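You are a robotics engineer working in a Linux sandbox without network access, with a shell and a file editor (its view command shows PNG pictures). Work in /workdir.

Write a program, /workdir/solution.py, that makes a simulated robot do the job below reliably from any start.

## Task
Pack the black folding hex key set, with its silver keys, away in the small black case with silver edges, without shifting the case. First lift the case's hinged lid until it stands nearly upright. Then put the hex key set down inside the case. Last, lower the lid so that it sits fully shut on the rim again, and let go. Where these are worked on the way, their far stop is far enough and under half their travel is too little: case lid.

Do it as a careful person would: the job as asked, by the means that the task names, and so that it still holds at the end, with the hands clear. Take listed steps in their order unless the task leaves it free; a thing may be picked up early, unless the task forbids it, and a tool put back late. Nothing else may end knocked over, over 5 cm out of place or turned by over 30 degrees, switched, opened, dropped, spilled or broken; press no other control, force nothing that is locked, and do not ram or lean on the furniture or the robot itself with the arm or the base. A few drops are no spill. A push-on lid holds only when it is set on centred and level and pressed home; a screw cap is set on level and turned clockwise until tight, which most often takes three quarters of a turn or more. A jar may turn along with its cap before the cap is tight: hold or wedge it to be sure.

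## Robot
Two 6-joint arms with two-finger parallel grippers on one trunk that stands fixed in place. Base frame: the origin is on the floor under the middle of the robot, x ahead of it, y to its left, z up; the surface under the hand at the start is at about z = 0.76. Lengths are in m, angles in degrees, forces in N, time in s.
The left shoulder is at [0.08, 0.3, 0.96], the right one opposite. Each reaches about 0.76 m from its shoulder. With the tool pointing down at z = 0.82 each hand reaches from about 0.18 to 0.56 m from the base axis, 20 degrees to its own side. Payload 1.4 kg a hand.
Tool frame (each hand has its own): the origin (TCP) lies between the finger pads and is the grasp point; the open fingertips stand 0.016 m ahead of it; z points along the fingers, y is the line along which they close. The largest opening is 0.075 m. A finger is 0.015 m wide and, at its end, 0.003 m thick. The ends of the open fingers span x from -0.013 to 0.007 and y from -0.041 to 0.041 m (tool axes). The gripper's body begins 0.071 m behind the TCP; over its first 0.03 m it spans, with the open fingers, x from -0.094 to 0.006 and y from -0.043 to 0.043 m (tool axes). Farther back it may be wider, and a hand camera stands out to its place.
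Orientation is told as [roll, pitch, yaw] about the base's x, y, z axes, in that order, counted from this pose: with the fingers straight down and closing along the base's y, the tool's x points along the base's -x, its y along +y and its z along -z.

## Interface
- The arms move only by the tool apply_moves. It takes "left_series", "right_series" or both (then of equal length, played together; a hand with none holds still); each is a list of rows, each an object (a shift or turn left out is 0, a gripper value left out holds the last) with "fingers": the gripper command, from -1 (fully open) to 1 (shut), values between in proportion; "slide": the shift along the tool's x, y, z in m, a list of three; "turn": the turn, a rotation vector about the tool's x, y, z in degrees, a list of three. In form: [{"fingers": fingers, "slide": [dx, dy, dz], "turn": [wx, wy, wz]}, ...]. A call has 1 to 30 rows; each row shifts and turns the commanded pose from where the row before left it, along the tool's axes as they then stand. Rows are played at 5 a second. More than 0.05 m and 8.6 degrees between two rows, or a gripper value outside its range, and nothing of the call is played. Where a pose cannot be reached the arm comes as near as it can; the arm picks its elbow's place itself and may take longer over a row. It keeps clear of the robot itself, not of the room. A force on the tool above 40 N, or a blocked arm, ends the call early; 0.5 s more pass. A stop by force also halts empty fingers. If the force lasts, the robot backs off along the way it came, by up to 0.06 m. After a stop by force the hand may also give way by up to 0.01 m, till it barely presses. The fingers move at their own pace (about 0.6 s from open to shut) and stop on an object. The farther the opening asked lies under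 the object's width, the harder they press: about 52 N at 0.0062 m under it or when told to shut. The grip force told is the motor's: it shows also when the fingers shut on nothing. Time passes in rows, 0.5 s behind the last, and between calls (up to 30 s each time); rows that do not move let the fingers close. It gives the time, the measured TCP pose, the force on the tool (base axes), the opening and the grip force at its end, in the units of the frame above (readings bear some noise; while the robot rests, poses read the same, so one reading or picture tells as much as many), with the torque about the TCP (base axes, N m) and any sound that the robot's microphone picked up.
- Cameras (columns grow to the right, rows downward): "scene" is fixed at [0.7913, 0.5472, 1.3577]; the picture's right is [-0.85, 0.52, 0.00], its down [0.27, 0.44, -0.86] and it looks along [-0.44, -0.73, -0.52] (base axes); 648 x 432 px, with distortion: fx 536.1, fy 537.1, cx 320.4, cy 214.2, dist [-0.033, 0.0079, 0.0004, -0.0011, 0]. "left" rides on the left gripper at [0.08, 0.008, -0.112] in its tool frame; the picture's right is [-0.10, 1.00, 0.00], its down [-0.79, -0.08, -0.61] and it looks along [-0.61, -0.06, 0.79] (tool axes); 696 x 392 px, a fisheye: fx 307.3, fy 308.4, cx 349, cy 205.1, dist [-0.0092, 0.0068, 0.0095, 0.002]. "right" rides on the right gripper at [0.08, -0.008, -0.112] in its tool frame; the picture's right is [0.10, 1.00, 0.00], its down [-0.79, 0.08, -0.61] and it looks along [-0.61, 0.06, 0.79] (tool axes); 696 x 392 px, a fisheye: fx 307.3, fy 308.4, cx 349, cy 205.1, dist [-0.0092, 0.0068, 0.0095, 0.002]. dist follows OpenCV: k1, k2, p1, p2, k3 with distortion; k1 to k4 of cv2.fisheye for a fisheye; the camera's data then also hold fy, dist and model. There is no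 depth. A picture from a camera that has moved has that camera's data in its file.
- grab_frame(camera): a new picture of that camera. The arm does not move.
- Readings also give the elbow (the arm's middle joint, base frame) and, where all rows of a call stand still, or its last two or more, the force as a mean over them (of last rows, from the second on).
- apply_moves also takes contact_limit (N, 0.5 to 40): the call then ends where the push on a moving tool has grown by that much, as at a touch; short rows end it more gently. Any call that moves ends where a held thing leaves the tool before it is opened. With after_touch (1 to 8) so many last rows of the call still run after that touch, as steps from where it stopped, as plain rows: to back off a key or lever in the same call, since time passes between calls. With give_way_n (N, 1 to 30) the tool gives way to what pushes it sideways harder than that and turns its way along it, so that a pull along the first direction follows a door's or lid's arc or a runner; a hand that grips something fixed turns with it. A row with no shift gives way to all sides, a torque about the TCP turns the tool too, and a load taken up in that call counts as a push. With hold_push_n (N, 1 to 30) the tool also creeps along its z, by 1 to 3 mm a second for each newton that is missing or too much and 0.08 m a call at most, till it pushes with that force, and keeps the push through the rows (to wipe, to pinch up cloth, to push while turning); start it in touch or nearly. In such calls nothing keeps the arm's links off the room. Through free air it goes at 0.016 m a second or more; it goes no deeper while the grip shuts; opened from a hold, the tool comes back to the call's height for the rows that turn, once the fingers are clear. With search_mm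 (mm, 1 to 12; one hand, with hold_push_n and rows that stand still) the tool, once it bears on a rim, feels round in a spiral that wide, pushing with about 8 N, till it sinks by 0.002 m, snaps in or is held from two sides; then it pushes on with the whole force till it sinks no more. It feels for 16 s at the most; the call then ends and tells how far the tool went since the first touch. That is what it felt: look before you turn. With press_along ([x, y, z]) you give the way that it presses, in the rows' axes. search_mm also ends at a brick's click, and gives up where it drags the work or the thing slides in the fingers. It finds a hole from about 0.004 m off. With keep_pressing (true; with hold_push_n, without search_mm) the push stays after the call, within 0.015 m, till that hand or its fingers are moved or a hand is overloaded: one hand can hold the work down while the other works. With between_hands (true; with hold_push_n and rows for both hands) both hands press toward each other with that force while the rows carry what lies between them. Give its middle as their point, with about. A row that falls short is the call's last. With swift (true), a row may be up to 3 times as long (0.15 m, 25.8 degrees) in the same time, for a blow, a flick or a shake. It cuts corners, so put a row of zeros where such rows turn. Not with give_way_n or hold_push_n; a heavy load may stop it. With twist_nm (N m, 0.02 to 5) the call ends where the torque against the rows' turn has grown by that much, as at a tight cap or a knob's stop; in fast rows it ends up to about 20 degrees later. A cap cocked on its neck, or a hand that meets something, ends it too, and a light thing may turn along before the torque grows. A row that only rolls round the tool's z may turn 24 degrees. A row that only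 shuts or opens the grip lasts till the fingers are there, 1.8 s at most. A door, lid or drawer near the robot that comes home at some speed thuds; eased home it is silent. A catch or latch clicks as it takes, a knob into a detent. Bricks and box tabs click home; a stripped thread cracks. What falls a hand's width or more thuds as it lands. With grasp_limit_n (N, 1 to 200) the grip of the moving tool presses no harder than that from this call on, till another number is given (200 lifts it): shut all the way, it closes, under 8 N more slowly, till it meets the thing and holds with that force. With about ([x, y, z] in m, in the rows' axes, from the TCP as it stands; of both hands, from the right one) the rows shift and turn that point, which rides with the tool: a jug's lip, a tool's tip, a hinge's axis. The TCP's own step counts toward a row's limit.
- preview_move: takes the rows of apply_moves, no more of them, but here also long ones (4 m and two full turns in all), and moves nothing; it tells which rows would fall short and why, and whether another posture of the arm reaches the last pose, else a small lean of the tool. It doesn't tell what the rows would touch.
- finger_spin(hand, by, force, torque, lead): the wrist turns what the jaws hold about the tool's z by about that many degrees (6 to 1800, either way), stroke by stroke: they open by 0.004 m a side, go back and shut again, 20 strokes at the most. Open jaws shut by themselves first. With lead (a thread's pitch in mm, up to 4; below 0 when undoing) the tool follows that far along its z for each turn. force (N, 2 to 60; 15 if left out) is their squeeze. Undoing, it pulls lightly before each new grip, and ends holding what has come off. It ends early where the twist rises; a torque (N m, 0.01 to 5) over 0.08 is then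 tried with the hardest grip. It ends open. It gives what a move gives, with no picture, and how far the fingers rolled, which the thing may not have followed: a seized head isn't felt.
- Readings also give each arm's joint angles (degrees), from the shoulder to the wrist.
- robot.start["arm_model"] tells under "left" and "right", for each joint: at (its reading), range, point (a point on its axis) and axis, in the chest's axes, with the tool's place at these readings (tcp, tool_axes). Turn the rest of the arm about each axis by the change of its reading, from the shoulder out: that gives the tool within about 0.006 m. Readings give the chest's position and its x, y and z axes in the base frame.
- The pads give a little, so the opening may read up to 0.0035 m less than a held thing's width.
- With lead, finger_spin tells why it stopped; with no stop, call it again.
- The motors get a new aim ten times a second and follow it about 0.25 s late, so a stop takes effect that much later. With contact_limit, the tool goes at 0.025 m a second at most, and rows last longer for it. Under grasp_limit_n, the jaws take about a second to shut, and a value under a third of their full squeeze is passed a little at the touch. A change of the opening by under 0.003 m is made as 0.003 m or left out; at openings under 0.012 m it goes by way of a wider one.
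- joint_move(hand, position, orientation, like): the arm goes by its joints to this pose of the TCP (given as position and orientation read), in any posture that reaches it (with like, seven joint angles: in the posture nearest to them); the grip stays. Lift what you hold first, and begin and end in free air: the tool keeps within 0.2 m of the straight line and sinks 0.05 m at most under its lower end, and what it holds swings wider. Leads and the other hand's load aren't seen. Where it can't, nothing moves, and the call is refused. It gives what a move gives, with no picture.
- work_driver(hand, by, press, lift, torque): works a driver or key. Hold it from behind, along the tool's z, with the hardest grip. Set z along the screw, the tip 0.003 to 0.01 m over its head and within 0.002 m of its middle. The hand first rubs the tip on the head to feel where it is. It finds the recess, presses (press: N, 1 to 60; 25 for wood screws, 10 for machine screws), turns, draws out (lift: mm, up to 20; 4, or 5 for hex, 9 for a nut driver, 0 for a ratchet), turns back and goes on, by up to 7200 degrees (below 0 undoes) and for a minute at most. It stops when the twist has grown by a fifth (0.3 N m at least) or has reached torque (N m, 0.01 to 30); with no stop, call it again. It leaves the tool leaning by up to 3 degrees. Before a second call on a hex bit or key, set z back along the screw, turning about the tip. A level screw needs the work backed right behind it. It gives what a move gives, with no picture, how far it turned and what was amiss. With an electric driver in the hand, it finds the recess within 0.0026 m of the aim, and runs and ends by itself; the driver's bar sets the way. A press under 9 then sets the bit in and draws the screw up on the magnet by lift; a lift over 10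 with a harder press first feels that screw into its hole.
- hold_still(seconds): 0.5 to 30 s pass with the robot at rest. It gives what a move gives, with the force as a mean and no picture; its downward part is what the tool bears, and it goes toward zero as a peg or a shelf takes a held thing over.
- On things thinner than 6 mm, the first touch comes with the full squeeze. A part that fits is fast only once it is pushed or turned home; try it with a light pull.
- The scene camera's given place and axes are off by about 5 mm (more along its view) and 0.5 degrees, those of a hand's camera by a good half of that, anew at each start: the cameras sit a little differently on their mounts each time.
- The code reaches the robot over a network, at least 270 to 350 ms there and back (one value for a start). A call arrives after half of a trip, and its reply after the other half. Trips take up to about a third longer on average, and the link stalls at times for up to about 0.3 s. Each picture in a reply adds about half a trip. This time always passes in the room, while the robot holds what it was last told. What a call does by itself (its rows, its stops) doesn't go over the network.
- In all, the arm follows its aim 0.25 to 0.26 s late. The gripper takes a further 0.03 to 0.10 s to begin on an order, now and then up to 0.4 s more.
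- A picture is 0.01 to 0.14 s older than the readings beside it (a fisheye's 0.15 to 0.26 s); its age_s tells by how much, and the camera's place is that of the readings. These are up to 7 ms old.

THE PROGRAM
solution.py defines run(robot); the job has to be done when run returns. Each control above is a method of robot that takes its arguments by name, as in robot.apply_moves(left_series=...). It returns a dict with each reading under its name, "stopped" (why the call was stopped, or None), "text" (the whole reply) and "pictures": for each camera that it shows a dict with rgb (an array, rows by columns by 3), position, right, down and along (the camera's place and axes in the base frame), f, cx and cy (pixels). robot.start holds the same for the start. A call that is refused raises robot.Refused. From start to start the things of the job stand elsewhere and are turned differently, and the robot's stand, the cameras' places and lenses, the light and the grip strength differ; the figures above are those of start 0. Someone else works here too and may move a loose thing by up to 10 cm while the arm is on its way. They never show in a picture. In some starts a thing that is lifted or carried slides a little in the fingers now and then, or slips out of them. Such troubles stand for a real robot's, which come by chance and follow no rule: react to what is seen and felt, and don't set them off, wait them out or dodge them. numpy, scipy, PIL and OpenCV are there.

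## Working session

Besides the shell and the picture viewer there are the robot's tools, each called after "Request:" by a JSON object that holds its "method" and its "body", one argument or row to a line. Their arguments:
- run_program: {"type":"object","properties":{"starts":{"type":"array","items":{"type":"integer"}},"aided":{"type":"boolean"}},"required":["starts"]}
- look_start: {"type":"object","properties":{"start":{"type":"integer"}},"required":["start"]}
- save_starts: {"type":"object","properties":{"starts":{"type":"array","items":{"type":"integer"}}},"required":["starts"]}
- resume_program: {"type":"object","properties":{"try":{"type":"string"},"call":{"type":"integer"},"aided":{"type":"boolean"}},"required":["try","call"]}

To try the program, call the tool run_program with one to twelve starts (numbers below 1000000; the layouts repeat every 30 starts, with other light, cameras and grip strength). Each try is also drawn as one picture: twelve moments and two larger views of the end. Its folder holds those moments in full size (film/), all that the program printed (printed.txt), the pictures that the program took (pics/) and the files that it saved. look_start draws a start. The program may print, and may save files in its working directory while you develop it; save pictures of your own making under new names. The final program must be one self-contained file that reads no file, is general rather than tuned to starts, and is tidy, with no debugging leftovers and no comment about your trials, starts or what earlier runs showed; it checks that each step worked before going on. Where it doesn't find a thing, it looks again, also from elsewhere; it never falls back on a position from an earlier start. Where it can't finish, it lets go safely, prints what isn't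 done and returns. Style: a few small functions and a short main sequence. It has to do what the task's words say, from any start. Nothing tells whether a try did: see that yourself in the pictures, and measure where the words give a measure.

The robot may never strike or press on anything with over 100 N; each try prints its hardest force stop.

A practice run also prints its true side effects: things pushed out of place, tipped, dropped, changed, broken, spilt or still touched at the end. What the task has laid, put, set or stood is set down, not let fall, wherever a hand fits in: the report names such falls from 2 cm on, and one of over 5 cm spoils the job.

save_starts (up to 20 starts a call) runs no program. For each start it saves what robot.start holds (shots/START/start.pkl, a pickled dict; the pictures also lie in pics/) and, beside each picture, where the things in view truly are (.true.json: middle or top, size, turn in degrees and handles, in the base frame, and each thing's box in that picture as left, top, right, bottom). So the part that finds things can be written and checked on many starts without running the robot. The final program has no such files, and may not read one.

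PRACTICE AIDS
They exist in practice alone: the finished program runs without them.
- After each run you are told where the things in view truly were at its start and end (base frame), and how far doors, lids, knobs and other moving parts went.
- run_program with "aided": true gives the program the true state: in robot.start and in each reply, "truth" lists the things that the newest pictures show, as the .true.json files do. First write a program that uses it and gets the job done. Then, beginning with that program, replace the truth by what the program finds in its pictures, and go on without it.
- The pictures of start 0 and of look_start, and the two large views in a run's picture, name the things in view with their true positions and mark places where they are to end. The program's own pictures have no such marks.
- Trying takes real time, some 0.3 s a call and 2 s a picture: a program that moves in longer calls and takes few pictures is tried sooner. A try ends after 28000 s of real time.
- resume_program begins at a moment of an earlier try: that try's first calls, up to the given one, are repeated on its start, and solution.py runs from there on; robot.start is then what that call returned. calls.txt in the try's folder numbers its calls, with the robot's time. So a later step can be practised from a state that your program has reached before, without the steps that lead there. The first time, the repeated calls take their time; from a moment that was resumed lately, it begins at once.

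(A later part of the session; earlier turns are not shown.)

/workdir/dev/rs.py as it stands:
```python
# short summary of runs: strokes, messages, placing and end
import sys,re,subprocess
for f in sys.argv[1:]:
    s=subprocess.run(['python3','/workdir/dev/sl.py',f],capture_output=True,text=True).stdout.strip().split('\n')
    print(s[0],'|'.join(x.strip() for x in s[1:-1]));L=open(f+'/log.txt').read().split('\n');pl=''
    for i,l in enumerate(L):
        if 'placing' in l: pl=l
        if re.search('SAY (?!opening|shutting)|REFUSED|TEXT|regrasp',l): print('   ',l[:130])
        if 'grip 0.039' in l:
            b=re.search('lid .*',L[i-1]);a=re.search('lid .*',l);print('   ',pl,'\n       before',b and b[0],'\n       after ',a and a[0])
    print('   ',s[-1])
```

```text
truly, at the end (base frame, m): case lid middle [0.527, 0.017, 0.861], turned to -0.0 degrees (shut 0.0, open 88.0); instrument case middle [0.527, 0.018, 0.805], turned 70.0 degrees; mode switch middle [0.385, -0.351, 0.823], slid to 0.0 (shut 0.0, open 0.016); cycle key middle [0.412, -0.321, 0.82], slid to -0.0 (shut 0.0, open 0.003); driver power switch middle [0.414, -0.38, 0.823], slid to 0.0 (shut 0.0, open 0.016); close key middle [0.435, -0.298, 0.82], slid to -0.0 (shut 0.0, open 0.003); open key middle [0.458, -0.274, 0.82], slid to -0.0 (shut 0.0, open 0.003); claw driver middle [0.431, -0.332, 0.788], turned -135.0 degrees; printed wedge middle [0.241, -0.169, 0.764], turned -135.0 degrees; steel base plate middle [0.284, -0.456, 0.766], turned -135.0 degrees; plain carton middle [0.342, -0.694, 1.02], turned -107.0 degrees; wooden test cylinder middle [0.583, -0.378, 0.815], turned -135.0 degrees; driver mains cord middle [0.631, -0.451, 0.917]; supply carton middle [0.352, -0.689, 0.894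], turned -107.0 degrees; flat mailer middle [0.368, -0.612, 0.781], turned -107.0 degrees
truly, parts that move: case lid turns from 0 (shut) to 88 (open) degrees: -0 at the start, -0 to 88 on the way, -0 at the end; cycle key slides from 0 (shut) to 3 (open) mm: -0 at the start, -0 to -0 on the way, -0 at the end; close key slides from 0 (shut) to 3 (open) mm: -0 at the start, -0 to -0 on the way, -0 at the end; mode switch slides from 0 (shut) to 16 (open) mm: 0 at the start, 0 to 0 on the way, 0 at the end; open key slides from 0 (shut) to 3 (open) mm: -0 at the start, -0 to -0 on the way, -0 at the end; driver power switch slides from 0 (shut) to 16 (open) mm: 0 at the start, 0 to 0 on the way, 0 at the end; thinnest hex key turns from 0 (shut) to 180 (open) degrees: 17 at the start, 16.7 to 17 on the way, 16.7 at the end; thin hex key turns from 0 (shut) to 180 (open) degrees: 13 at the start, 12.5 to 13 on the way, 12.5 at the end

start 381: the program ran to its end; ended at 327 s after 164 calls; force stops 0; side effects: none; picture: runs/044_start381/film.png
truly, at the start (base frame, m): case lid middle [0.466, -0.167, 0.861], turned to -0.0 degrees (shut 0.0, open 88.0); folding hex key set middle [0.513, 0.016, 0.77], turned 157.0 degrees; instrument case middle [0.466, -0.168, 0.805], turned -142.0 degrees; cycle key middle [0.518, -0.356, 0.82], slid to -0.0 (shut 0.0, open 0.003); close key middle [0.541, -0.333, 0.82], slid to -0.0 (shut 0.0, open 0.003); printed wedge middle [0.347, -0.204, 0.764], turned -135.0 degrees; open key middle [0.564, -0.31, 0.82], slid to -0.0 (shut 0.0, open 0.003); claw driver middle [0.537, -0.368, 0.788], turned -135.0 degrees; steel base plate middle [0.39, -0.491, 0.766], turned -135.0 degrees; thickest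 hex key middle [0.513, 0.024, 0.779], turned to 3.8 degrees (shut 0.0, open 180.0); thick hex key middle [0.507, 0.019, 0.781], turned to 9.0 degrees (shut 0.0, open 180.0); thin hex key middle [0.501, 0.016, 0.782], turned to 13.0 degrees (shut 0.0, open 180.0); thinnest hex key middle [0.496, 0.013, 0.782], turned to 17.0 degrees (shut 0.0, open 180.0); wooden test cylinder middle [0.689, -0.414, 0.815], turned -135.0 degrees; flat mailer middle [0.474, -0.647, 0.781], turned -107.0 degrees; socket middle [0.631, 0.023, 0.774], turned -135.0 degrees
truly, at the end (base frame, m): case lid middle [0.467, -0.168, 0.861], turned to -0.0 degrees (shut 0.0, open 88.0); folding hex key set middle [0.477, -0.168, 0.775], turned 44.0 degrees; instrument case middle [0.467, -0.168, 0.805], turned -143.0 degrees; printed wedge middle [0.347, -0.204, 0.764], turned -135.0 degrees; mode switch middle [0.491, -0.386, 0.823], slid to 0.0 (shut 0.0, open 0.016); cycle key middle [0.518, -0.356, 0.82], slid to -0.0 (shut 0.0, open 0.003); close key middle [0.541, -0.333, 0.82], slid to -0.0 (shut 0.0, open 0.003); driver power switch middle [0.52, -0.416, 0.823], slid to 0.0 (shut 0.0, open 0.016); thick hex key middle [0.483, -0.163, 0.785], turned to 6.9 degrees (shut 0.0, open 180.0); open key middle [0.564, -0.31, 0.82], slid to -0.0 (shut 0.0, open 0.003); thickest hex key middle [0.484, -0.171, 0.782], turned to -0.0 degrees (shut 0.0, open 180.0); thin hex key middle [0.482, -0.157, 0.786], turned to 12.3 degrees (shut 0.0, open 180.0); thinnest hex key middle [0.481, -0.151, 0.787], turned to 16.6 degrees (shut 0.0, open 180.0); steel base plate middle [0.39, -0.491, 0.766], turned -135.0 degrees; claw driver middle [0.537, -0.368, 0.788], turned -135.0 degrees
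truly, parts that move: case lid turns from 0 (shut) to 88 (open) degrees: -0 at the start, -0 to 88 on the way, -0 at the end; cycle key slides from 0 (shut) to 3 (open) mm: -0 at the start, -0 to -0 on the way, -0 at the end; close key slides from 0 (shut) to 3 (open) mm: -0 at the start, -0 to -0 on the way, -0 at the end; open key slides from 0 (shut) to 3 (open) mm: -0 at the start, -0 to -0 on the way, -0 at the end; thickest hex key turns from 0 (shut) to 180 (open) degrees: 3.8 at the start, -0 to 3.8 on the way, -0 at the end; thick hex key turns from 0 (shut) to 180 (open) degrees: 9 at the start, 6.9 to 9 on the way, 6.9 at the end; thin hex key turns from 0 (shut) to 180 (open) degrees: 13 at the start, 12.3 to 13 on the way, 12.3 at the end; thinnest hex key turns from 0 (shut) to 180 (open) degrees: 17 at the start, 16.6 to 17 on the way, 16.6 at the end

start 382: the program ran to its end; ended at 500 s after 223 calls; force stops 0; side effects: none; picture: runs/044_start382/film.png
truly, at the start (base frame, m): case lid middle [0.431, -0.157, 0.861], turned to -0.0 degrees (shut 0.0, open 88.0); folding hex key set middle [0.513, -0.045, 0.77], turned 46.0 degrees; instrument case middle [0.431, -0.157, 0.805], turned -149.0 degrees; mode switch middle [0.455, -0.351, 0.823], slid to 0.0 (shut 0.0, open 0.016); cycle key middle [0.482, -0.321, 0.82], slid to -0.0 (shut 0.0, open 0.003); close key middle [0.506, -0.298, 0.82], slid to -0.0 (shut 0.0, open 0.003); claw driver middle [0.502, -0.332, 0.788], turned -135.0 degrees; open key middle [0.529, -0.274, 0.82], slid to -0.0 (shut 0.0, open 0.003); steel base plate middle [0.354, -0.456, 0.766], turned -135.0 degrees; printed wedge middle [0.312, -0.169, 0.764], turned -135.0 degrees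; wooden test cylinder middle [0.654, -0.378, 0.815], turned -135.0 degrees; thickest hex key middle [0.521, -0.048, 0.779], turned to 3.8 degrees (shut 0.0, open 180.0); thick hex key middle [0.519, -0.04, 0.781], turned to 9.0 degrees (shut 0.0, open 180.0); thin hex key middle [0.518, -0.034, 0.782], turned to 13.0 degrees (shut 0.0, open 180.0); thinnest hex key middle [0.517, -0.028, 0.782], turned to 17.0 degrees (shut 0.0, open 180.0); flat mailer middle [0.439, -0.612, 0.781], turned -107.0 degrees
truly, at the end (base frame, m): case lid middle [0.432, -0.155, 0.861], turned to -0.0 degrees (shut 0.0, open 88.0); folding hex key set middle [0.435, -0.145, 0.775], turned 22.0 degrees; instrument case middle [0.432, -0.155, 0.805], turned -149.0 degrees; mode switch middle [0.455, -0.351, 0.823], slid to 0.0 (shut 0.0, open 0.016); cycle key middle [0.482, -0.321, 0.82], slid to -0.0 (shut 0.0, open 0.003); driver power switch middle [0.485, -0.38, 0.823], slid to 0.0 (shut 0.0, open 0.016); close key middle [0.506, -0.298, 0.82], slid to -0.0 (shut 0.0, open 0.003); printed wedge middle [0.312, -0.169, 0.764], turned -135.0 degrees; open key middle [0.529, -0.274, 0.82], slid to -0.0 (shut 0.0, open 0.003); steel base plate middle [0.354, -0.456, 0.766], turned -135.0 degrees; claw driver middle [0.502, -0.332, 0.788], turned -135.0 degrees; thickest hex key middle [0.441, -0.15, 0.782], turned to -0.0 degrees (shut 0.0, open 180.0); thick hex key middle [0.442, -0.143, 0.784], turned to 5.6 degrees (shut 0.0, open 180.0); thin hex key middle [0.444, -0.136, 0.787], turned to 12.4 degrees (shut 0.0, open 180.0); thinnest hex key middle [0.446, -0.131, 0.787], turned to 16.7 degrees (shut 0.0, open 180.0); plain carton middle [0.413, -0.694, 1.02], turned -107.0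 degrees
truly, parts that move: case lid turns from 0 (shut) to 88 (open) degrees: -0 at the start, -0 to 88 on the way, -0 at the end; mode switch slides from 0 (shut) to 16 (open) mm: 0 at the start, 0 to 0 on the way, 0 at the end; cycle key slides from 0 (shut) to 3 (open) mm: -0 at the start, -0 to -0 on the way, -0 at the end; close key slides from 0 (shut) to 3 (open) mm: -0 at the start, -0 to -0 on the way, -0 at the end; open key slides from 0 (shut) to 3 (open) mm: -0 at the start, -0 to -0 on the way, -0 at the end; thickest hex key turns from 0 (shut) to 180 (open) degrees: 3.8 at the start, -0 to 3.8 on the way, -0 at the end; thick hex key turns from 0 (shut) to 180 (open) degrees: 9 at the start, 5.6 to 9 on the way, 5.6 at the end; thin hex key turns from 0 (shut) to 180 (open) degrees: 13 at the start, 12.4 to 13 on the way, 12.4 at the end

start 383: the program ran to its end; ended at 425 s after 200 calls; force stops 0; side effects: none; picture: runs/044_start383/film.png
truly, at the start (base frame, m): case lid middle [0.73, 0.079, 0.861], turned to -0.0 degrees (shut 0.0, open 88.0); folding hex key set middle [0.653, 0.165, 0.77], turned 42.0 degrees; instrument case middle [0.73, 0.079, 0.805], turned 60.0 degrees; mode switch middle [0.455, -0.351, 0.823], slid to 0.0 (shut 0.0, open 0.016); cycle key middle [0.482, -0.321, 0.82], slid to -0.0 (shut 0.0, open 0.003); close key middle [0.506, -0.298, 0.82], slid to -0.0 (shut 0.0, open 0.003); driver power switch middle [0.485, -0.38, 0.823], slid to 0.0 (shut 0.0, open 0.016); claw driver middle [0.502, -0.332, 0.788], turned -135.0 degrees; open key middle [0.529, -0.274, 0.82], slid to -0.0 (shut 0.0, open 0.003); steel base plate middle [0.354, -0.456, 0.766], turned -135.0 degrees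; printed wedge middle [0.312, -0.169, 0.764], turned -135.0 degrees; wooden test cylinder middle [0.654, -0.378, 0.815], turned -135.0 degrees; thinnest hex key middle [0.658, 0.181, 0.782], turned to 17.0 degrees (shut 0.0, open 180.0); thin hex key middle [0.658, 0.176, 0.782], turned to 13.0 degrees (shut 0.0, open 180.0); thick hex key middle [0.659, 0.169, 0.781], turned to 9.0 degrees (shut 0.0, open 180.0); thickest hex key middle [0.66, 0.162, 0.779], turned to 3.8 degrees (shut 0.0, open 180.0)
truly, at the end (base frame, m): case lid middle [0.723, 0.078, 0.861], turned to -0.0 degrees (shut 0.0, open 88.0); instrument case middle [0.723, 0.078, 0.805], turned 58.0 degrees; mode switch middle [0.455, -0.351, 0.823], slid to 0.0 (shut 0.0, open 0.016); cycle key middle [0.482, -0.321, 0.82], slid to -0.0 (shut 0.0, open 0.003); driver power switch middle [0.485, -0.38, 0.823], slid to 0.0 (shut 0.0, open 0.016); close key middle [0.506, -0.298, 0.82], slid to -0.0 (shut 0.0, open 0.003); printed wedge middle [0.312, -0.169, 0.764], turned -135.0 degrees; open key middle [0.529, -0.274, 0.82], slid to -0.0 (shut 0.0, open 0.003); steel base plate middle [0.354, -0.456, 0.766], turned -135.0 degrees; claw driver middle [0.502, -0.332, 0.788], turned -135.0 degrees; plain carton middle [0.413, -0.694, 1.02], turned -107.0 degrees
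truly, parts that move: case lid turns from 0 (shut) to 88 (open) degrees: -0 at the start, -0 to 88 on the way, -0 at the end; mode switch slides from 0 (shut) to 16 (open) mm: 0 at the start, 0 to 0 on the way, 0 at the end; cycle key slides from 0 (shut) to 3 (open) mm: -0 at the start, -0 to -0 on the way, -0 at the end; close key slides from 0 (shut) to 3 (open) mm: -0 at the start, -0 to -0 on the way, -0 at the end; driver power switch slides from 0 (shut) to 16 (open) mm: 0 at the start, 0 to 0 on the way, 0 at the end; open key slides from 0 (shut) to 3 (open) mm: -0 at the start, -0 to -0 on the way, -0 at the end; thinnest hex key turns from 0 (shut) to 180 (open) degrees: 17 at the start, 2.2 to 17 on the way, 2.3 at the end; thin hex key turns from 0 (shut) to 180 (open) degrees: 13 at the start, 2.4 to 13 on the way, 2.5 at the end

start 384: the program ran to its end; ended at 311 s after 164 calls; force stops 0; side effects: none; picture: runs/044_start384/film.png
truly, at the start (base frame, m): case lid middle [0.636, 0.032, 0.861], turned to -0.0 degrees (shut 0.0, open 88.0); folding hex key set middle [0.711, 0.146, 0.77], turned 177.0 degrees; instrument case middle [0.636, 0.032, 0.805], turned 175.0 degrees; cycle key middle [0.518, -0.356, 0.82], slid to -0.0 (shut 0.0, open 0.003); close key middle [0.541, -0.333, 0.82], slid to -0.0 (shut 0.0, open 0.003); printed wedge middle [0.347, -0.204, 0.764], turned -135.0 degrees; open key middle [0.564, -0.31, 0.82], slid to -0.0 (shut 0.0, open 0.003); claw driver middle [0.537, -0.368, 0.788], turned -135.0 degrees; steel base plate middle [0.39, -0.491, 0.766], turned -135.0 degrees; wooden test cylinder middle [0.689, -0.414, 0.815], turned -135.0 degrees; thinnest hex key middle [0.696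, 0.138, 0.782], turned to 17.0 degrees (shut 0.0, open 180.0); thin hex key middle [0.7, 0.142, 0.782], turned to 13.0 degrees (shut 0.0, open 180.0); thick hex key middle [0.704, 0.147, 0.781], turned to 9.0 degrees (shut 0.0, open 180.0); thickest hex key middle [0.708, 0.153, 0.779], turned to 3.8 degrees (shut 0.0, open 180.0); flat mailer middle [0.474, -0.647, 0.781], turned -107.0 degrees; driver mains cord middle [0.737, -0.487, 0.917]
truly, at the end (base frame, m): case lid middle [0.557, 0.008, 0.861], turned to -0.0 degrees (shut 0.0, open 88.0); folding hex key set middle [0.559, 0.002, 0.775], turned -172.0 degrees; instrument case middle [0.557, 0.007, 0.805], turned -175.0 degrees; mode switch middle [0.491, -0.386, 0.823], slid to 0.0 (shut 0.0, open 0.016); printed wedge middle [0.347, -0.204, 0.764], turned -135.0 degrees; cycle key middle [0.518, -0.356, 0.82], slid to -0.0 (shut 0.0, open 0.003); close key middle [0.541, -0.333, 0.82], slid to -0.0 (shut 0.0, open 0.003); driver power switch middle [0.52, -0.416, 0.823], slid to 0.0 (shut 0.0, open 0.016); open key middle [0.564, -0.31, 0.82], slid to -0.0 (shut 0.0, open 0.003); steel base plate middle [0.39, -0.491, 0.766], turned -135.0 degrees; claw driver middle [0.537, -0.368, 0.788], turned -135.0 degrees
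truly, parts that move: case lid turns from 0 (shut) to 88 (open) degrees: -0 at the start, -0 to 88 on the way, -0 at the end; cycle key slides from 0 (shut) to 3 (open) mm: -0 at the start, -0 to -0 on the way, -0 at the end; close key slides from 0 (shut) to 3 (open) mm: -0 at the start, -0 to -0 on the way, -0 at the end; open key slides from 0 (shut) to 3 (open) mm: -0 at the start, -0 to -0 on the way, -0 at the end; thinnest hex key turns from 0 (shut) to 180 (open) degrees: 17 at the start, 16.6 to 17 on the way, 16.6 at the end; thin hex key turns from 0 (shut) to 180 (open) degrees: 13 at the start, 12.4 to 13 on the way, 12.4 at the end; thick hex key turns from 0 (shut) to 180 (open) degrees: 9 at the start, 6.4 to 9 on the way, 6.4 at the end; thickest hex key turns from 0 (shut) to 180 (open) degrees: 3.8 at the start, -0 to 3.8 on the way, -0 at the end

start 385: the program ran to its end; ended at 365 s after 168 calls; force stops 0; side effects: none; picture: runs/044_start385/film.png
truly, at the start (base frame, m): case lid middle [0.65, 0.025, 0.861], turned to -0.0 degrees (shut 0.0, open 88.0); folding hex key set middle [0.503, -0.042, 0.77], turned -147.0 degrees; instrument case middle [0.65, 0.025, 0.805], turned 89.0 degrees; mode switch middle [0.526, -0.351, 0.823], slid to 0.0 (shut 0.0, open 0.016); cycle key middle [0.553, -0.321, 0.82], slid to -0.0 (shut 0.0, open 0.003); printed wedge middle [0.383, -0.169, 0.764], turned -135.0 degrees; driver power switch middle [0.556, -0.38, 0.823], slid to 0.0 (shut 0.0, open 0.016); close key middle [0.576, -0.298, 0.82], slid to -0.0 (shut 0.0, open 0.003); steel base plate middle [0.425, -0.456, 0.766], turned -135.0 degrees; claw driver middle [0.573, -0.332, 0.788], turned -135.0 degrees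; open key middle [0.6, -0.274, 0.82], slid to -0.0 (shut 0.0, open 0.003); thinnest hex key middle [0.495, -0.057, 0.782], turned to 17.0 degrees (shut 0.0, open 180.0); thin hex key middle [0.496, -0.052, 0.782], turned to 13.0 degrees (shut 0.0, open 180.0); thick hex key middle [0.496, -0.045, 0.781], turned to 9.0 degrees (shut 0.0, open 180.0); thickest hex key middle [0.496, -0.038, 0.779], turned to 3.8 degrees (shut 0.0, open 180.0); wooden test cylinder middle [0.725, -0.378, 0.815], turned -135.0 degrees
truly, at the end (base frame, m): case lid middle [0.641, 0.025, 0.861], turned to -0.0 degrees (shut 0.0, open 88.0); instrument case middle [0.641, 0.025, 0.805], turned 89.0 degrees; mode switch middle [0.526, -0.351, 0.823], slid to 0.0 (shut 0.0, open 0.016); printed wedge middle [0.383, -0.169, 0.764], turned -135.0 degrees; cycle key middle [0.553, -0.321, 0.82], slid to -0.0 (shut 0.0, open 0.003); steel base plate middle [0.425, -0.456, 0.766], turned -135.0 degrees; driver power switch middle [0.556, -0.38, 0.823], slid to 0.0 (shut 0.0, open 0.016); close key middle [0.576, -0.298, 0.82], slid to -0.0 (shut 0.0, open 0.003); claw driver middle [0.573, -0.332, 0.788], turned -135.0 degrees; open key middle [0.6, -0.274, 0.82], slid to -0.0 (shut 0.0, open 0.003); plain carton middle [0.484, -0.694, 1.02], turned -107.0 degrees
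truly, parts that move: case lid turns from 0 (shut) to 88 (open) degrees: -0 at the start, -0 to 82.4 on the way, -0 at the end; mode switch slides from 0 (shut) to 16 (open) mm: 0 at the start, 0 to 0 on the way, 0 at the end; cycle key slides from 0 (shut) to 3 (open) mm: -0 at the start, -0 to -0 on the way, -0 at the end; driver power switch slides from 0 (shut) to 16 (open) mm: 0 at the start, 0 to 0 on the way, 0 at the end; close key slides from 0 (shut) to 3 (open) mm: -0 at the start, -0 to -0 on the way, -0 at the end; open key slides from 0 (shut) to 3 (open) mm: -0 at the start, -0 to -0 on the way, -0 at the end; thinnest hex key turns from 0 (shut) to 180 (open) degrees: 17 at the start, 16.7 to 17 on the way, 16.7 at the end; thin hex key turns from 0 (shut) to 180 (open) degrees: 13 at the start, 12.1 to 13 on the way, 12.1 at the end

start 386: the program ran to its end; ended at 336 s after 169 calls; force stops 0; side effects: none; picture: runs/044_start386/film.png
truly, at the start (base frame, m): case lid middle [0.512, -0.1, 0.861], turned to -0.0 degrees (shut 0.0, open 88.0); folding hex key set middle [0.364, -0.172, 0.77], turned -138.0 degrees; instrument case middle [0.512, -0.1, 0.805], turned 162.0 degrees; mode switch middle [0.455, -0.351, 0.823], slid to 0.0 (shut 0.0, open 0.016); cycle key middle [0.482, -0.321, 0.82], slid to -0.0 (shut 0.0, open 0.003); close key middle [0.506, -0.298, 0.82], slid to -0.0 (shut 0.0, open 0.003); driver power switch middle [0.485, -0.38, 0.823], slid to 0.0 (shut 0.0, open 0.016); claw driver middle [0.502, -0.332, 0.788], turned -135.0 degrees; open key middle [0.529, -0.274, 0.82], slid to -0.0 (shut 0.0, open 0.003); thinnest hex key middle [0.359, -0.188, 0.782], turned to 17.0 degrees (shut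 0.0, open 180.0); thin hex key middle [0.359, -0.183, 0.782], turned to 13.0 degrees (shut 0.0, open 180.0); thick hex key middle [0.358, -0.176, 0.781], turned to 9.0 degrees (shut 0.0, open 180.0); thickest hex key middle [0.356, -0.169, 0.779], turned to 3.8 degrees (shut 0.0, open 180.0); steel base plate middle [0.354, -0.456, 0.766], turned -135.0 degrees; printed wedge middle [0.312, -0.169, 0.764], turned -135.0 degrees; wooden test cylinder middle [0.654, -0.378, 0.815], turned -135.0 degrees
truly, at the end (base frame, m): case lid middle [0.511, -0.101, 0.861], turned to -0.0 degrees (shut 0.0, open 88.0); folding hex key set middle [0.505, -0.113, 0.78], turned -22.0 degrees; instrument case middle [0.51, -0.101, 0.805], turned 161.0 degrees; mode switch middle [0.455, -0.351, 0.823], slid to 0.0 (shut 0.0, open 0.016); cycle key middle [0.482, -0.321, 0.82], slid to -0.0 (shut 0.0, open 0.003); driver power switch middle [0.485, -0.38, 0.823], slid to 0.0 (shut 0.0, open 0.016); close key middle [0.506, -0.298, 0.82], slid to -0.0 (shut 0.0, open 0.003); printed wedge middle [0.312, -0.169, 0.764], turned -135.0 degrees; open key middle [0.529, -0.274, 0.82], slid to -0.0 (shut 0.0, open 0.003); steel base plate middle [0.354, -0.456, 0.766], turned -135.0 degrees; claw driver middle [0.502, -0.332, 0.788], turned -135.0 degrees; thinnest hex key middle [0.514, -0.128, 0.789], turned to 11.8 degrees (shut 0.0, open 180.0); thin hex key middle [0.511, -0.128, 0.785], turned to 11.9 degrees (shut 0.0, open 180.0); thick hex key middle [0.508, -0.125, 0.78], turned to 7.1 degrees (shut 0.0, open 180.0); thickest hex key middle [0.506, -0.121, 0.773], turned to 0.0 degrees (shut 0.0, open 180.0); plain carton middle [0.413, -0.694, 1.02], turned -107.0 degrees
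truly, parts that move: case lid turns from 0 (shut) to 88 (open) degrees: -0 at the start, -0 to 88 on the way, -0 at the end; mode switch slides from 0 (shut) to 16 (open) mm: 0 at the start, 0 to 0 on the way, 0 at the end; cycle key slides from 0 (shut) to 3 (open) mm: -0 at the start, -0 to -0 on the way, -0 at the end; close key slides from 0 (shut) to 3 (open) mm: -0 at the start, -0 to -0 on the way, -0 at the end; driver power switch slides from 0 (shut) to 16 (open) mm: 0 at the start, 0 to 0 on the way, 0 at the end; open key slides from 0 (shut) to 3 (open) mm: -0 at the start, -0 to -0 on the way, -0 at the end; thinnest hex key turns from 0 (shut) to 180 (open) degrees: 17 at the start, 11.8 to 17 on the way, 11.8 at the end; thin hex key turns from 0 (shut) to 180 (open) degrees: 13 at the start, 11.9 to 13 on the way, 11.9 at the end

start 388: the program ran to its end; ended at 443 s after 199 calls; force stops 0; side effects: none; picture: runs/044_start388/film.png
truly, at the start (base frame, m): case lid middle [0.677, 0.029, 0.861], turned to -0.0 degrees (shut 0.0, open 88.0); folding hex key set middle [0.718, 0.211, 0.77], turned -73.0 degrees; instrument case middle [0.677, 0.029, 0.805], turned 39.0 degrees; mode switch middle [0.491, -0.386, 0.823], slid to 0.0 (shut 0.0, open 0.016); cycle key middle [0.518, -0.356, 0.82], slid to -0.0 (shut 0.0, open 0.003); close key middle [0.541, -0.333, 0.82], slid to -0.0 (shut 0.0, open 0.003); printed wedge middle [0.347, -0.204, 0.764], turned -135.0 degrees; open key middle [0.564, -0.31, 0.82], slid to -0.0 (shut 0.0, open 0.003); driver power switch middle [0.52, -0.416, 0.823], slid to 0.0 (shut 0.0, open 0.016); claw driver middle [0.537, -0.368, 0.788], turned -135.0 degrees; steel base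 plate middle [0.39, -0.491, 0.766], turned -135.0 degrees; wooden test cylinder middle [0.689, -0.414, 0.815], turned -135.0 degrees; thickest hex key middle [0.713, 0.205, 0.779], turned to 3.8 degrees (shut 0.0, open 180.0); thick hex key middle [0.72, 0.203, 0.781], turned to 9.0 degrees (shut 0.0, open 180.0); thin hex key middle [0.726, 0.201, 0.782], turned to 13.0 degrees (shut 0.0, open 180.0); thinnest hex key middle [0.731, 0.199, 0.782], turned to 17.0 degrees (shut 0.0, open 180.0)
truly, at the end (base frame, m): case lid middle [0.669, 0.026, 0.861], turned to -0.0 degrees (shut 0.0, open 88.0); instrument case middle [0.669, 0.026, 0.805], turned 39.0 degrees; printed wedge middle [0.347, -0.204, 0.764], turned -135.0 degrees; mode switch middle [0.491, -0.386, 0.823], slid to 0.0 (shut 0.0, open 0.016); cycle key middle [0.518, -0.356, 0.82], slid to -0.0 (shut 0.0, open 0.003); close key middle [0.541, -0.333, 0.82], slid to -0.0 (shut 0.0, open 0.003); driver power switch middle [0.52, -0.416, 0.823], slid to 0.0 (shut 0.0, open 0.016); open key middle [0.564, -0.31, 0.82], slid to -0.0 (shut 0.0, open 0.003); steel base plate middle [0.39, -0.491, 0.766], turned -135.0 degrees; claw driver middle [0.537, -0.368, 0.788], turned -135.0 degrees
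truly, parts that move: case lid turns from 0 (shut) to 88 (open) degrees: -0 at the start, -0 to 88 on the way, -0 at the end; mode switch slides from 0 (shut) to 16 (open) mm: 0 at the start, 0 to 0 on the way, 0 at the end; cycle key slides from 0 (shut) to 3 (open) mm: -0 at the start, -0 to -0 on the way, -0 at the end; close key slides from 0 (shut) to 3 (open) mm: -0 at the start, -0 to -0 on the way, -0 at the end; open key slides from 0 (shut) to 3 (open) mm: -0 at the start, -0 to -0 on the way, -0 at the end; driver power switch slides from 0 (shut) to 16 (open) mm: 0 at the start, 0 to 0 on the way, 0 at the end; thickest hex key turns from 0 (shut) to 180 (open) degrees: 3.8 at the start, 0.2 to 3.8 on the way, 0.2 at the end; thick hex key turns from 0 (shut) to 180 (open) degrees: 9 at the start, 7.3 to 9 on the way, 7.3 at the end

start 389: the program ran to its end; ended at 369 s after 183 calls; force stops 0; side effects: none; picture: runs/044_start389/film.png
truly, at the start (base frame, m): case lid middle [0.37, -0.176, 0.861], turned to -0.0 degrees (shut 0.0, open 88.0); folding hex key set middle [0.436, 0.012, 0.77], turned 6.0 degrees; instrument case middle [0.37, -0.176, 0.805], turned 53.0 degrees; mode switch middle [0.42, -0.315, 0.823], slid to 0.0 (shut 0.0, open 0.016); cycle key middle [0.447, -0.286, 0.82], slid to -0.0 (shut 0.0, open 0.003); driver power switch middle [0.45, -0.345, 0.823], slid to 0.0 (shut 0.0, open 0.016); close key middle [0.47, -0.262, 0.82], slid to -0.0 (shut 0.0, open 0.003); claw driver middle [0.467, -0.297, 0.788], turned -135.0 degrees; open key middle [0.494, -0.239, 0.82], slid to -0.0 (shut 0.0, open 0.003); steel base plate middle [0.319, -0.421, 0.766], turned -135.0 degrees; wooden test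 cylinder middle [0.619, -0.343, 0.815], turned -135.0 degrees; printed wedge middle [0.276, -0.134, 0.764], turned -135.0 degrees; socket middle [0.528, 0.061, 0.774], turned -135.0 degrees; driver mains cord middle [0.667, -0.416, 0.917]; flat mailer middle [0.403, -0.576, 0.781], turned -107.0 degrees; thinnest hex key middle [0.45, 0.022, 0.782], turned to 17.0 degrees (shut 0.0, open 180.0)
truly, at the end (base frame, m): case lid middle [0.372, -0.182, 0.861], turned to -0.0 degrees (shut 0.0, open 88.0); instrument case middle [0.372, -0.182, 0.805], turned 53.0 degrees; mode switch middle [0.42, -0.315, 0.823], slid to 0.0 (shut 0.0, open 0.016); cycle key middle [0.447, -0.286, 0.82], slid to -0.0 (shut 0.0, open 0.003); driver power switch middle [0.45, -0.345, 0.823], slid to 0.0 (shut 0.0, open 0.016); close key middle [0.47, -0.262, 0.82], slid to -0.0 (shut 0.0, open 0.003); open key middle [0.494, -0.239, 0.82], slid to -0.0 (shut 0.0, open 0.003); steel base plate middle [0.319, -0.421, 0.766], turned -135.0 degrees; claw driver middle [0.467, -0.297, 0.788], turned -135.0 degrees; printed wedge middle [0.276, -0.134, 0.764], turned -135.0 degrees; plain carton middle [0.378, -0.658, 1.02], turned -107.0 degrees; supply carton middle [0.388, -0.654, 0.894], turned -107.0 degrees; flat mailer middle [0.403, -0.576, 0.781], turned -107.0 degrees; wooden test cylinder middle [0.619, -0.343, 0.815], turned -135.0 degrees; driver mains cord middle [0.667, -0.416, 0.917]; socket middle [0.528, 0.061, 0.774], turned -135.0 degrees
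truly, parts that move: case lid turns from 0 (shut) to 88 (open) degrees: -0 at the start, -0 to 88 on the way, -0 at the end; mode switch slides from 0 (shut) to 16 (open) mm: 0 at the start, 0 to 0 on the way, 0 at the end; cycle key slides from 0 (shut) to 3 (open) mm: -0 at the start, -0 to -0 on the way, -0 at the end; driver power switch slides from 0 (shut) to 16 (open) mm: 0 at the start, 0 to 0 on the way, 0 at the end; close key slides from 0 (shut) to 3 (open) mm: -0 at the start, -0 to -0 on the way, -0 at the end; open key slides from 0 (shut) to 3 (open) mm: -0 at the start, -0 to -0 on the way, -0 at the end; thinnest hex key turns from 0 (shut) to 180 (open) degrees: 17 at the start, 16.7 to 17 on the way, 16.7 at the end; thickest hex key turns from 0 (shut) to 180 (open) degrees: 3.8 at the start, 0 to 3.8 on the way, -0 at the end
```

```bash
cd /workdir; python3 dev/rs.py runs/044* | grep -v 'after' | cut -c1-240
```

```text
== runs/044_start373 9 pinch r p50 s0.0 g47 -0->28 d[-1. -0.] y0 z0 [the held thing left the tool]|31 lift r p12 s-0.0 g86 28->88 d[0. 0.] y0 z0|123 push l p33 s0.2 g-3 88->-0 d[-1. -0.] y0 z0
    [112] placing [0.1 2.2 7.3 -8.7 0.2] low 52 mid [-8.7 0.2 65.3] 
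       before lid 88 case [-0.9 -0.5 0.0] y0 hex [-6.7 -0.4 65.0] y1 t9 
    [165] end lid -0 case [-10.7 -1.5 0.0] y-4 hex [-7.0 5.0 15.0] y-7 t0
== runs/044_start374 9 pinch l p51 s0.0 g47 -0->46 d[0. 0.] y0 z0|38 lift r p12 s-0.0 g86 46->88 d[0. 0.] y0 z0|125 push l p26 s-0.3 g-3 88->-0 d[0. 0.] y0 z0
    [114] placing [-6.7 6.4 21.2 -5.2 2.3] low 46 mid [-5.2 2.3 65.5] 
       before lid 88 case [0.0 0.0 0.0] y0 hex [-4.4 2.6 67.0] y-5 t22 
    [167] end lid -0 case [-0.9 0.3 0.0] y-1 hex [-13.8 -16.5 20.0] y-7 t90
== runs/044_start375 9 hook l p17 s0.1 g47 -0->43 d[-1.  1.] y-1 z0|40 lift l p12 s-0.0 g86 43->88 d[0. 0.] y0 z0|127 push l p18 s0.3 g-3 88->-0 d[2. 0.] y1 z0
    [118] placing [179.7 -4.1 -11.5 7.9 1.6] low 58 mid [7.9 1.6 74.0] 
       before lid 88 case [-1.1 0.9 0.0] y-1 hex [7.9 1.6 77.0] y179 t11 
    [168] end lid -0 case [0.9 1.1 0.0] y0 hex [10.9 2.6 15.0] y-180 t0
== runs/044_start378 9 draw l p-48 s0.4 g86 -0->79 d[1. 4.] y0 z0 [the held thing left the tool]|41 lift r p10 s0.0 g86 79->88 d[0. 0.] y0 z0|122 push l p55 s0.0 g-3 88->-0 d[1. 0.] y0 z0
    [112] placing [181.3 -0.7 -7.5 -8.9 0.7] low 55 mid [-8.9 0.7 66.8] 
       before lid 88 case [0.7 4.4 0.0] y0 hex [-9.5 0.1 70.0] y-177 t10 
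    [163] end lid -0 case [-0.6 5.1 0.0] y-2 hex [-9.8 0.7 15.0] y-177 t0
== runs/044_start381 9 pinch l p50 s-0.0 g47 -0->46 d[-1.  2.] y-1 z0|39 lift l p12 s0.0 g86 46->88 d[0. 0.] y0 z1|124 push r p45 s0.0 g-3 88->-0 d[ 0. -1.] y0 z0
    [115] placing [185.5 -47.8 -12.7 7.3 2.7] low 4 mid [7.3 2.7 46.6] 
       before lid 88 case [-1.0 2.0 0.0] y-1 hex [6.8 2.4 47.0] y-174 t50 
    [164] end lid -0 case [-0.8 0.6 0.0] y-1 hex [-8.0 6.0 15.0] y-173 t0
== runs/044_start382 16 pinch l p50 s0.0 g47 -0->25 d[-0. -1.] y0 z0 [the held thing left the tool]|40 lift l p10 s0.4 g86 25->86 d[0. 0.] y0 z0|183 push r p48 s0.0 g-3 88->-0 d[-1. -0.] y0 z0
    [11] SAY finding the things: the hex key set was not where it had been
    [95] SAY putting the hex key set in: stopped in row 7 (right hand): the held thing left the tool; the commanded pose is now the me
    [120] SAY putting the hex key set in: stopped in row 8 (right hand): the held thing left the tool; the commanded pose is now the m
    [174] placing [174.9 -21.8 -7.6 1.0 -0.2] low 31 mid [1.0 -0.2 58.4] 
       before lid 86 case [-0.5 -0.9 0.0] y0 hex [1.0 1.7 60.0] y176 t26 
    [223] end lid -0 case [-1.9 -1.2 0.0] y0 hex [-7.7 -7.0 15.0] y171 t0
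== runs/044_start383 9 draw l p-73 s0.1 g86 -0->59 d[-4.  2.] y-2 z0 [the held thing left the tool]|39 draw l p-63 s0.6 g86 59->88 d[-1.  3.] y0 z1|158 push l p36 s-0.0 g-3 88->-0 d[-1.  1.] y0 z0
    [70] regrasp 34.4 left [-36.8 -35.0 0.5 -5.2 2.9 -224.1 -261.2 -43.4]
    [99] regrasp 31.8 right [-0.0 11.4 0.5 -0.5 0.2 0.8 -6.4 134.7]
    [148] placing [-8.6 -44.4 -6.2 -13.2 3.6] low 119 mid [-13.2 3.6 159.4] 
       before lid 88 case [-4.4 5.6 0.0] y-2 hex [-10.2 12.5 159.0] y-8 t48 
    [200] end lid -0 case [-4.4 5.6 0.0] y-2 hex [10.9 3.3 15.0] y8 t179
== runs/044_start384 9 hook l p17 s0.0 g47 -0->47 d[-0.  1.] y-1 z0|38 lift l p10 s0.1 g86 47->87 d[0. 0.] y0 z0|124 push r p46 s0.0 g-3 88->-0 d[0. 0.] y0 z0
    [113] placing [-2.8 -23.2 17.6 8.2 3.3] low 32 mid [8.2 3.3 62.3] 
       before lid 87 case [75.5 31.7 0.0] y-349 hex [11.5 3.8 63.0] y-2 t26 
    [164] end lid -0 case [76.5 31.8 0.0] y-350 hex [-1.6 5.2 15.0] y3 t0
== runs/044_start385 9 draw r p-59 s0.3 g86 -0->53 d[1. 2.] y0 z0 [the held thing left the tool]|37 draw r p-56 s0.6 g86 53->82 d[-1.  8.] y0 z0|129 push l p50 s-0.0 g-3 82->-0 d[0. 0.] y0 z0
    [69] regrasp 31.2 right [0.4 24.7 -0.4 -0.5 0.2 -8.6 -72.4 -76.0]
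    [117] placing [8.9 44.4 1.2 13.3 -4.3] low 108 mid [13.3 -4.3 147.0] 
       before lid 82 case [-0.2 10.0 0.0] y0 hex [13.1 -3.8 147.0] y10 t46 
    [168] end lid -0 case [-0.2 9.0 0.0] y0 hex [-5.2 9.9 15.0] y8 t0
== runs/044_start386 13 draw r p-49 s0.4 g86 -0->76 d[2. 4.] y-1 z0 [the held thing left the tool]|44 lift l p4 s0.1 g86 76->87 d[0. 0.] y0 z0|128 push r p38 s0.1 g-3 88->-0 d[0. 0.] y0 z0
    [117] placing [176.5 -24.4 -10.6 7.7 3.5] low 35 mid [7.7 3.5 65.0] 
       before lid 87 case [1.9 3.8 0.0] y-1 hex [2.2 2.9 62.0] y178 t32 
    [169] end lid -0 case [1.6 1.6 0.0] y-1 hex [0.8 13.0 20.0] y177 t90
== runs/044_start388 9 draw l p-60 s0.2 g86 -0->75 d[-8.  3.] y1 z0 [the held thing left the tool]|41 lift r p3 s0.2 g86 75->88 d[0. 0.] y0 z0|159 push l p38 s0.0 g-3 88->-0 d[0. 0.] y-1 z0
    [65] regrasp 21.2 left [-37.0 -45.5 0.5 12.0 13.2 -193.3 -318.8 -80.4]
    [147] placing [187.0 45.5 -1.0 -14.5 -3.9] low 19 mid [-14.5 -3.9 58.8] 
       before lid 88 case [-8.1 2.7 0.0] y1 hex [-24.6 -2.9 64.0] y-173 t45 
    [199] end lid -0 case [-8.1 2.7 0.0] y0 hex [-1.0 16.2 20.0] y169 t90
== runs/044_start389 9 pinch r p-22 s0.0 g47 -0->47 d[-2. -1.] y-1 z0|39 lift r p15 s0.3 g86 47->88 d[-1.  1.] y0 z0|121 push l p48 s-0.0 g-3 88->-0 d[0. 0.] y1 z0|158 push r p84 s0.0 g-3 -0->-0 d[0. 0.] y0 z0
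    [112] placing [3.5 33.1 8.0 6.0 3.3] low 11 mid [6.0 3.3 45.8] 
       before lid 88 case [-1.6 -1.2 0.0] y-1 hex [4.9 5.1 47.0] y5 t33 
    [183] end lid -0 case [-3.6 -5.2 0.0] y0 hex [-2.2 4.6 15.0] y6 t0
```

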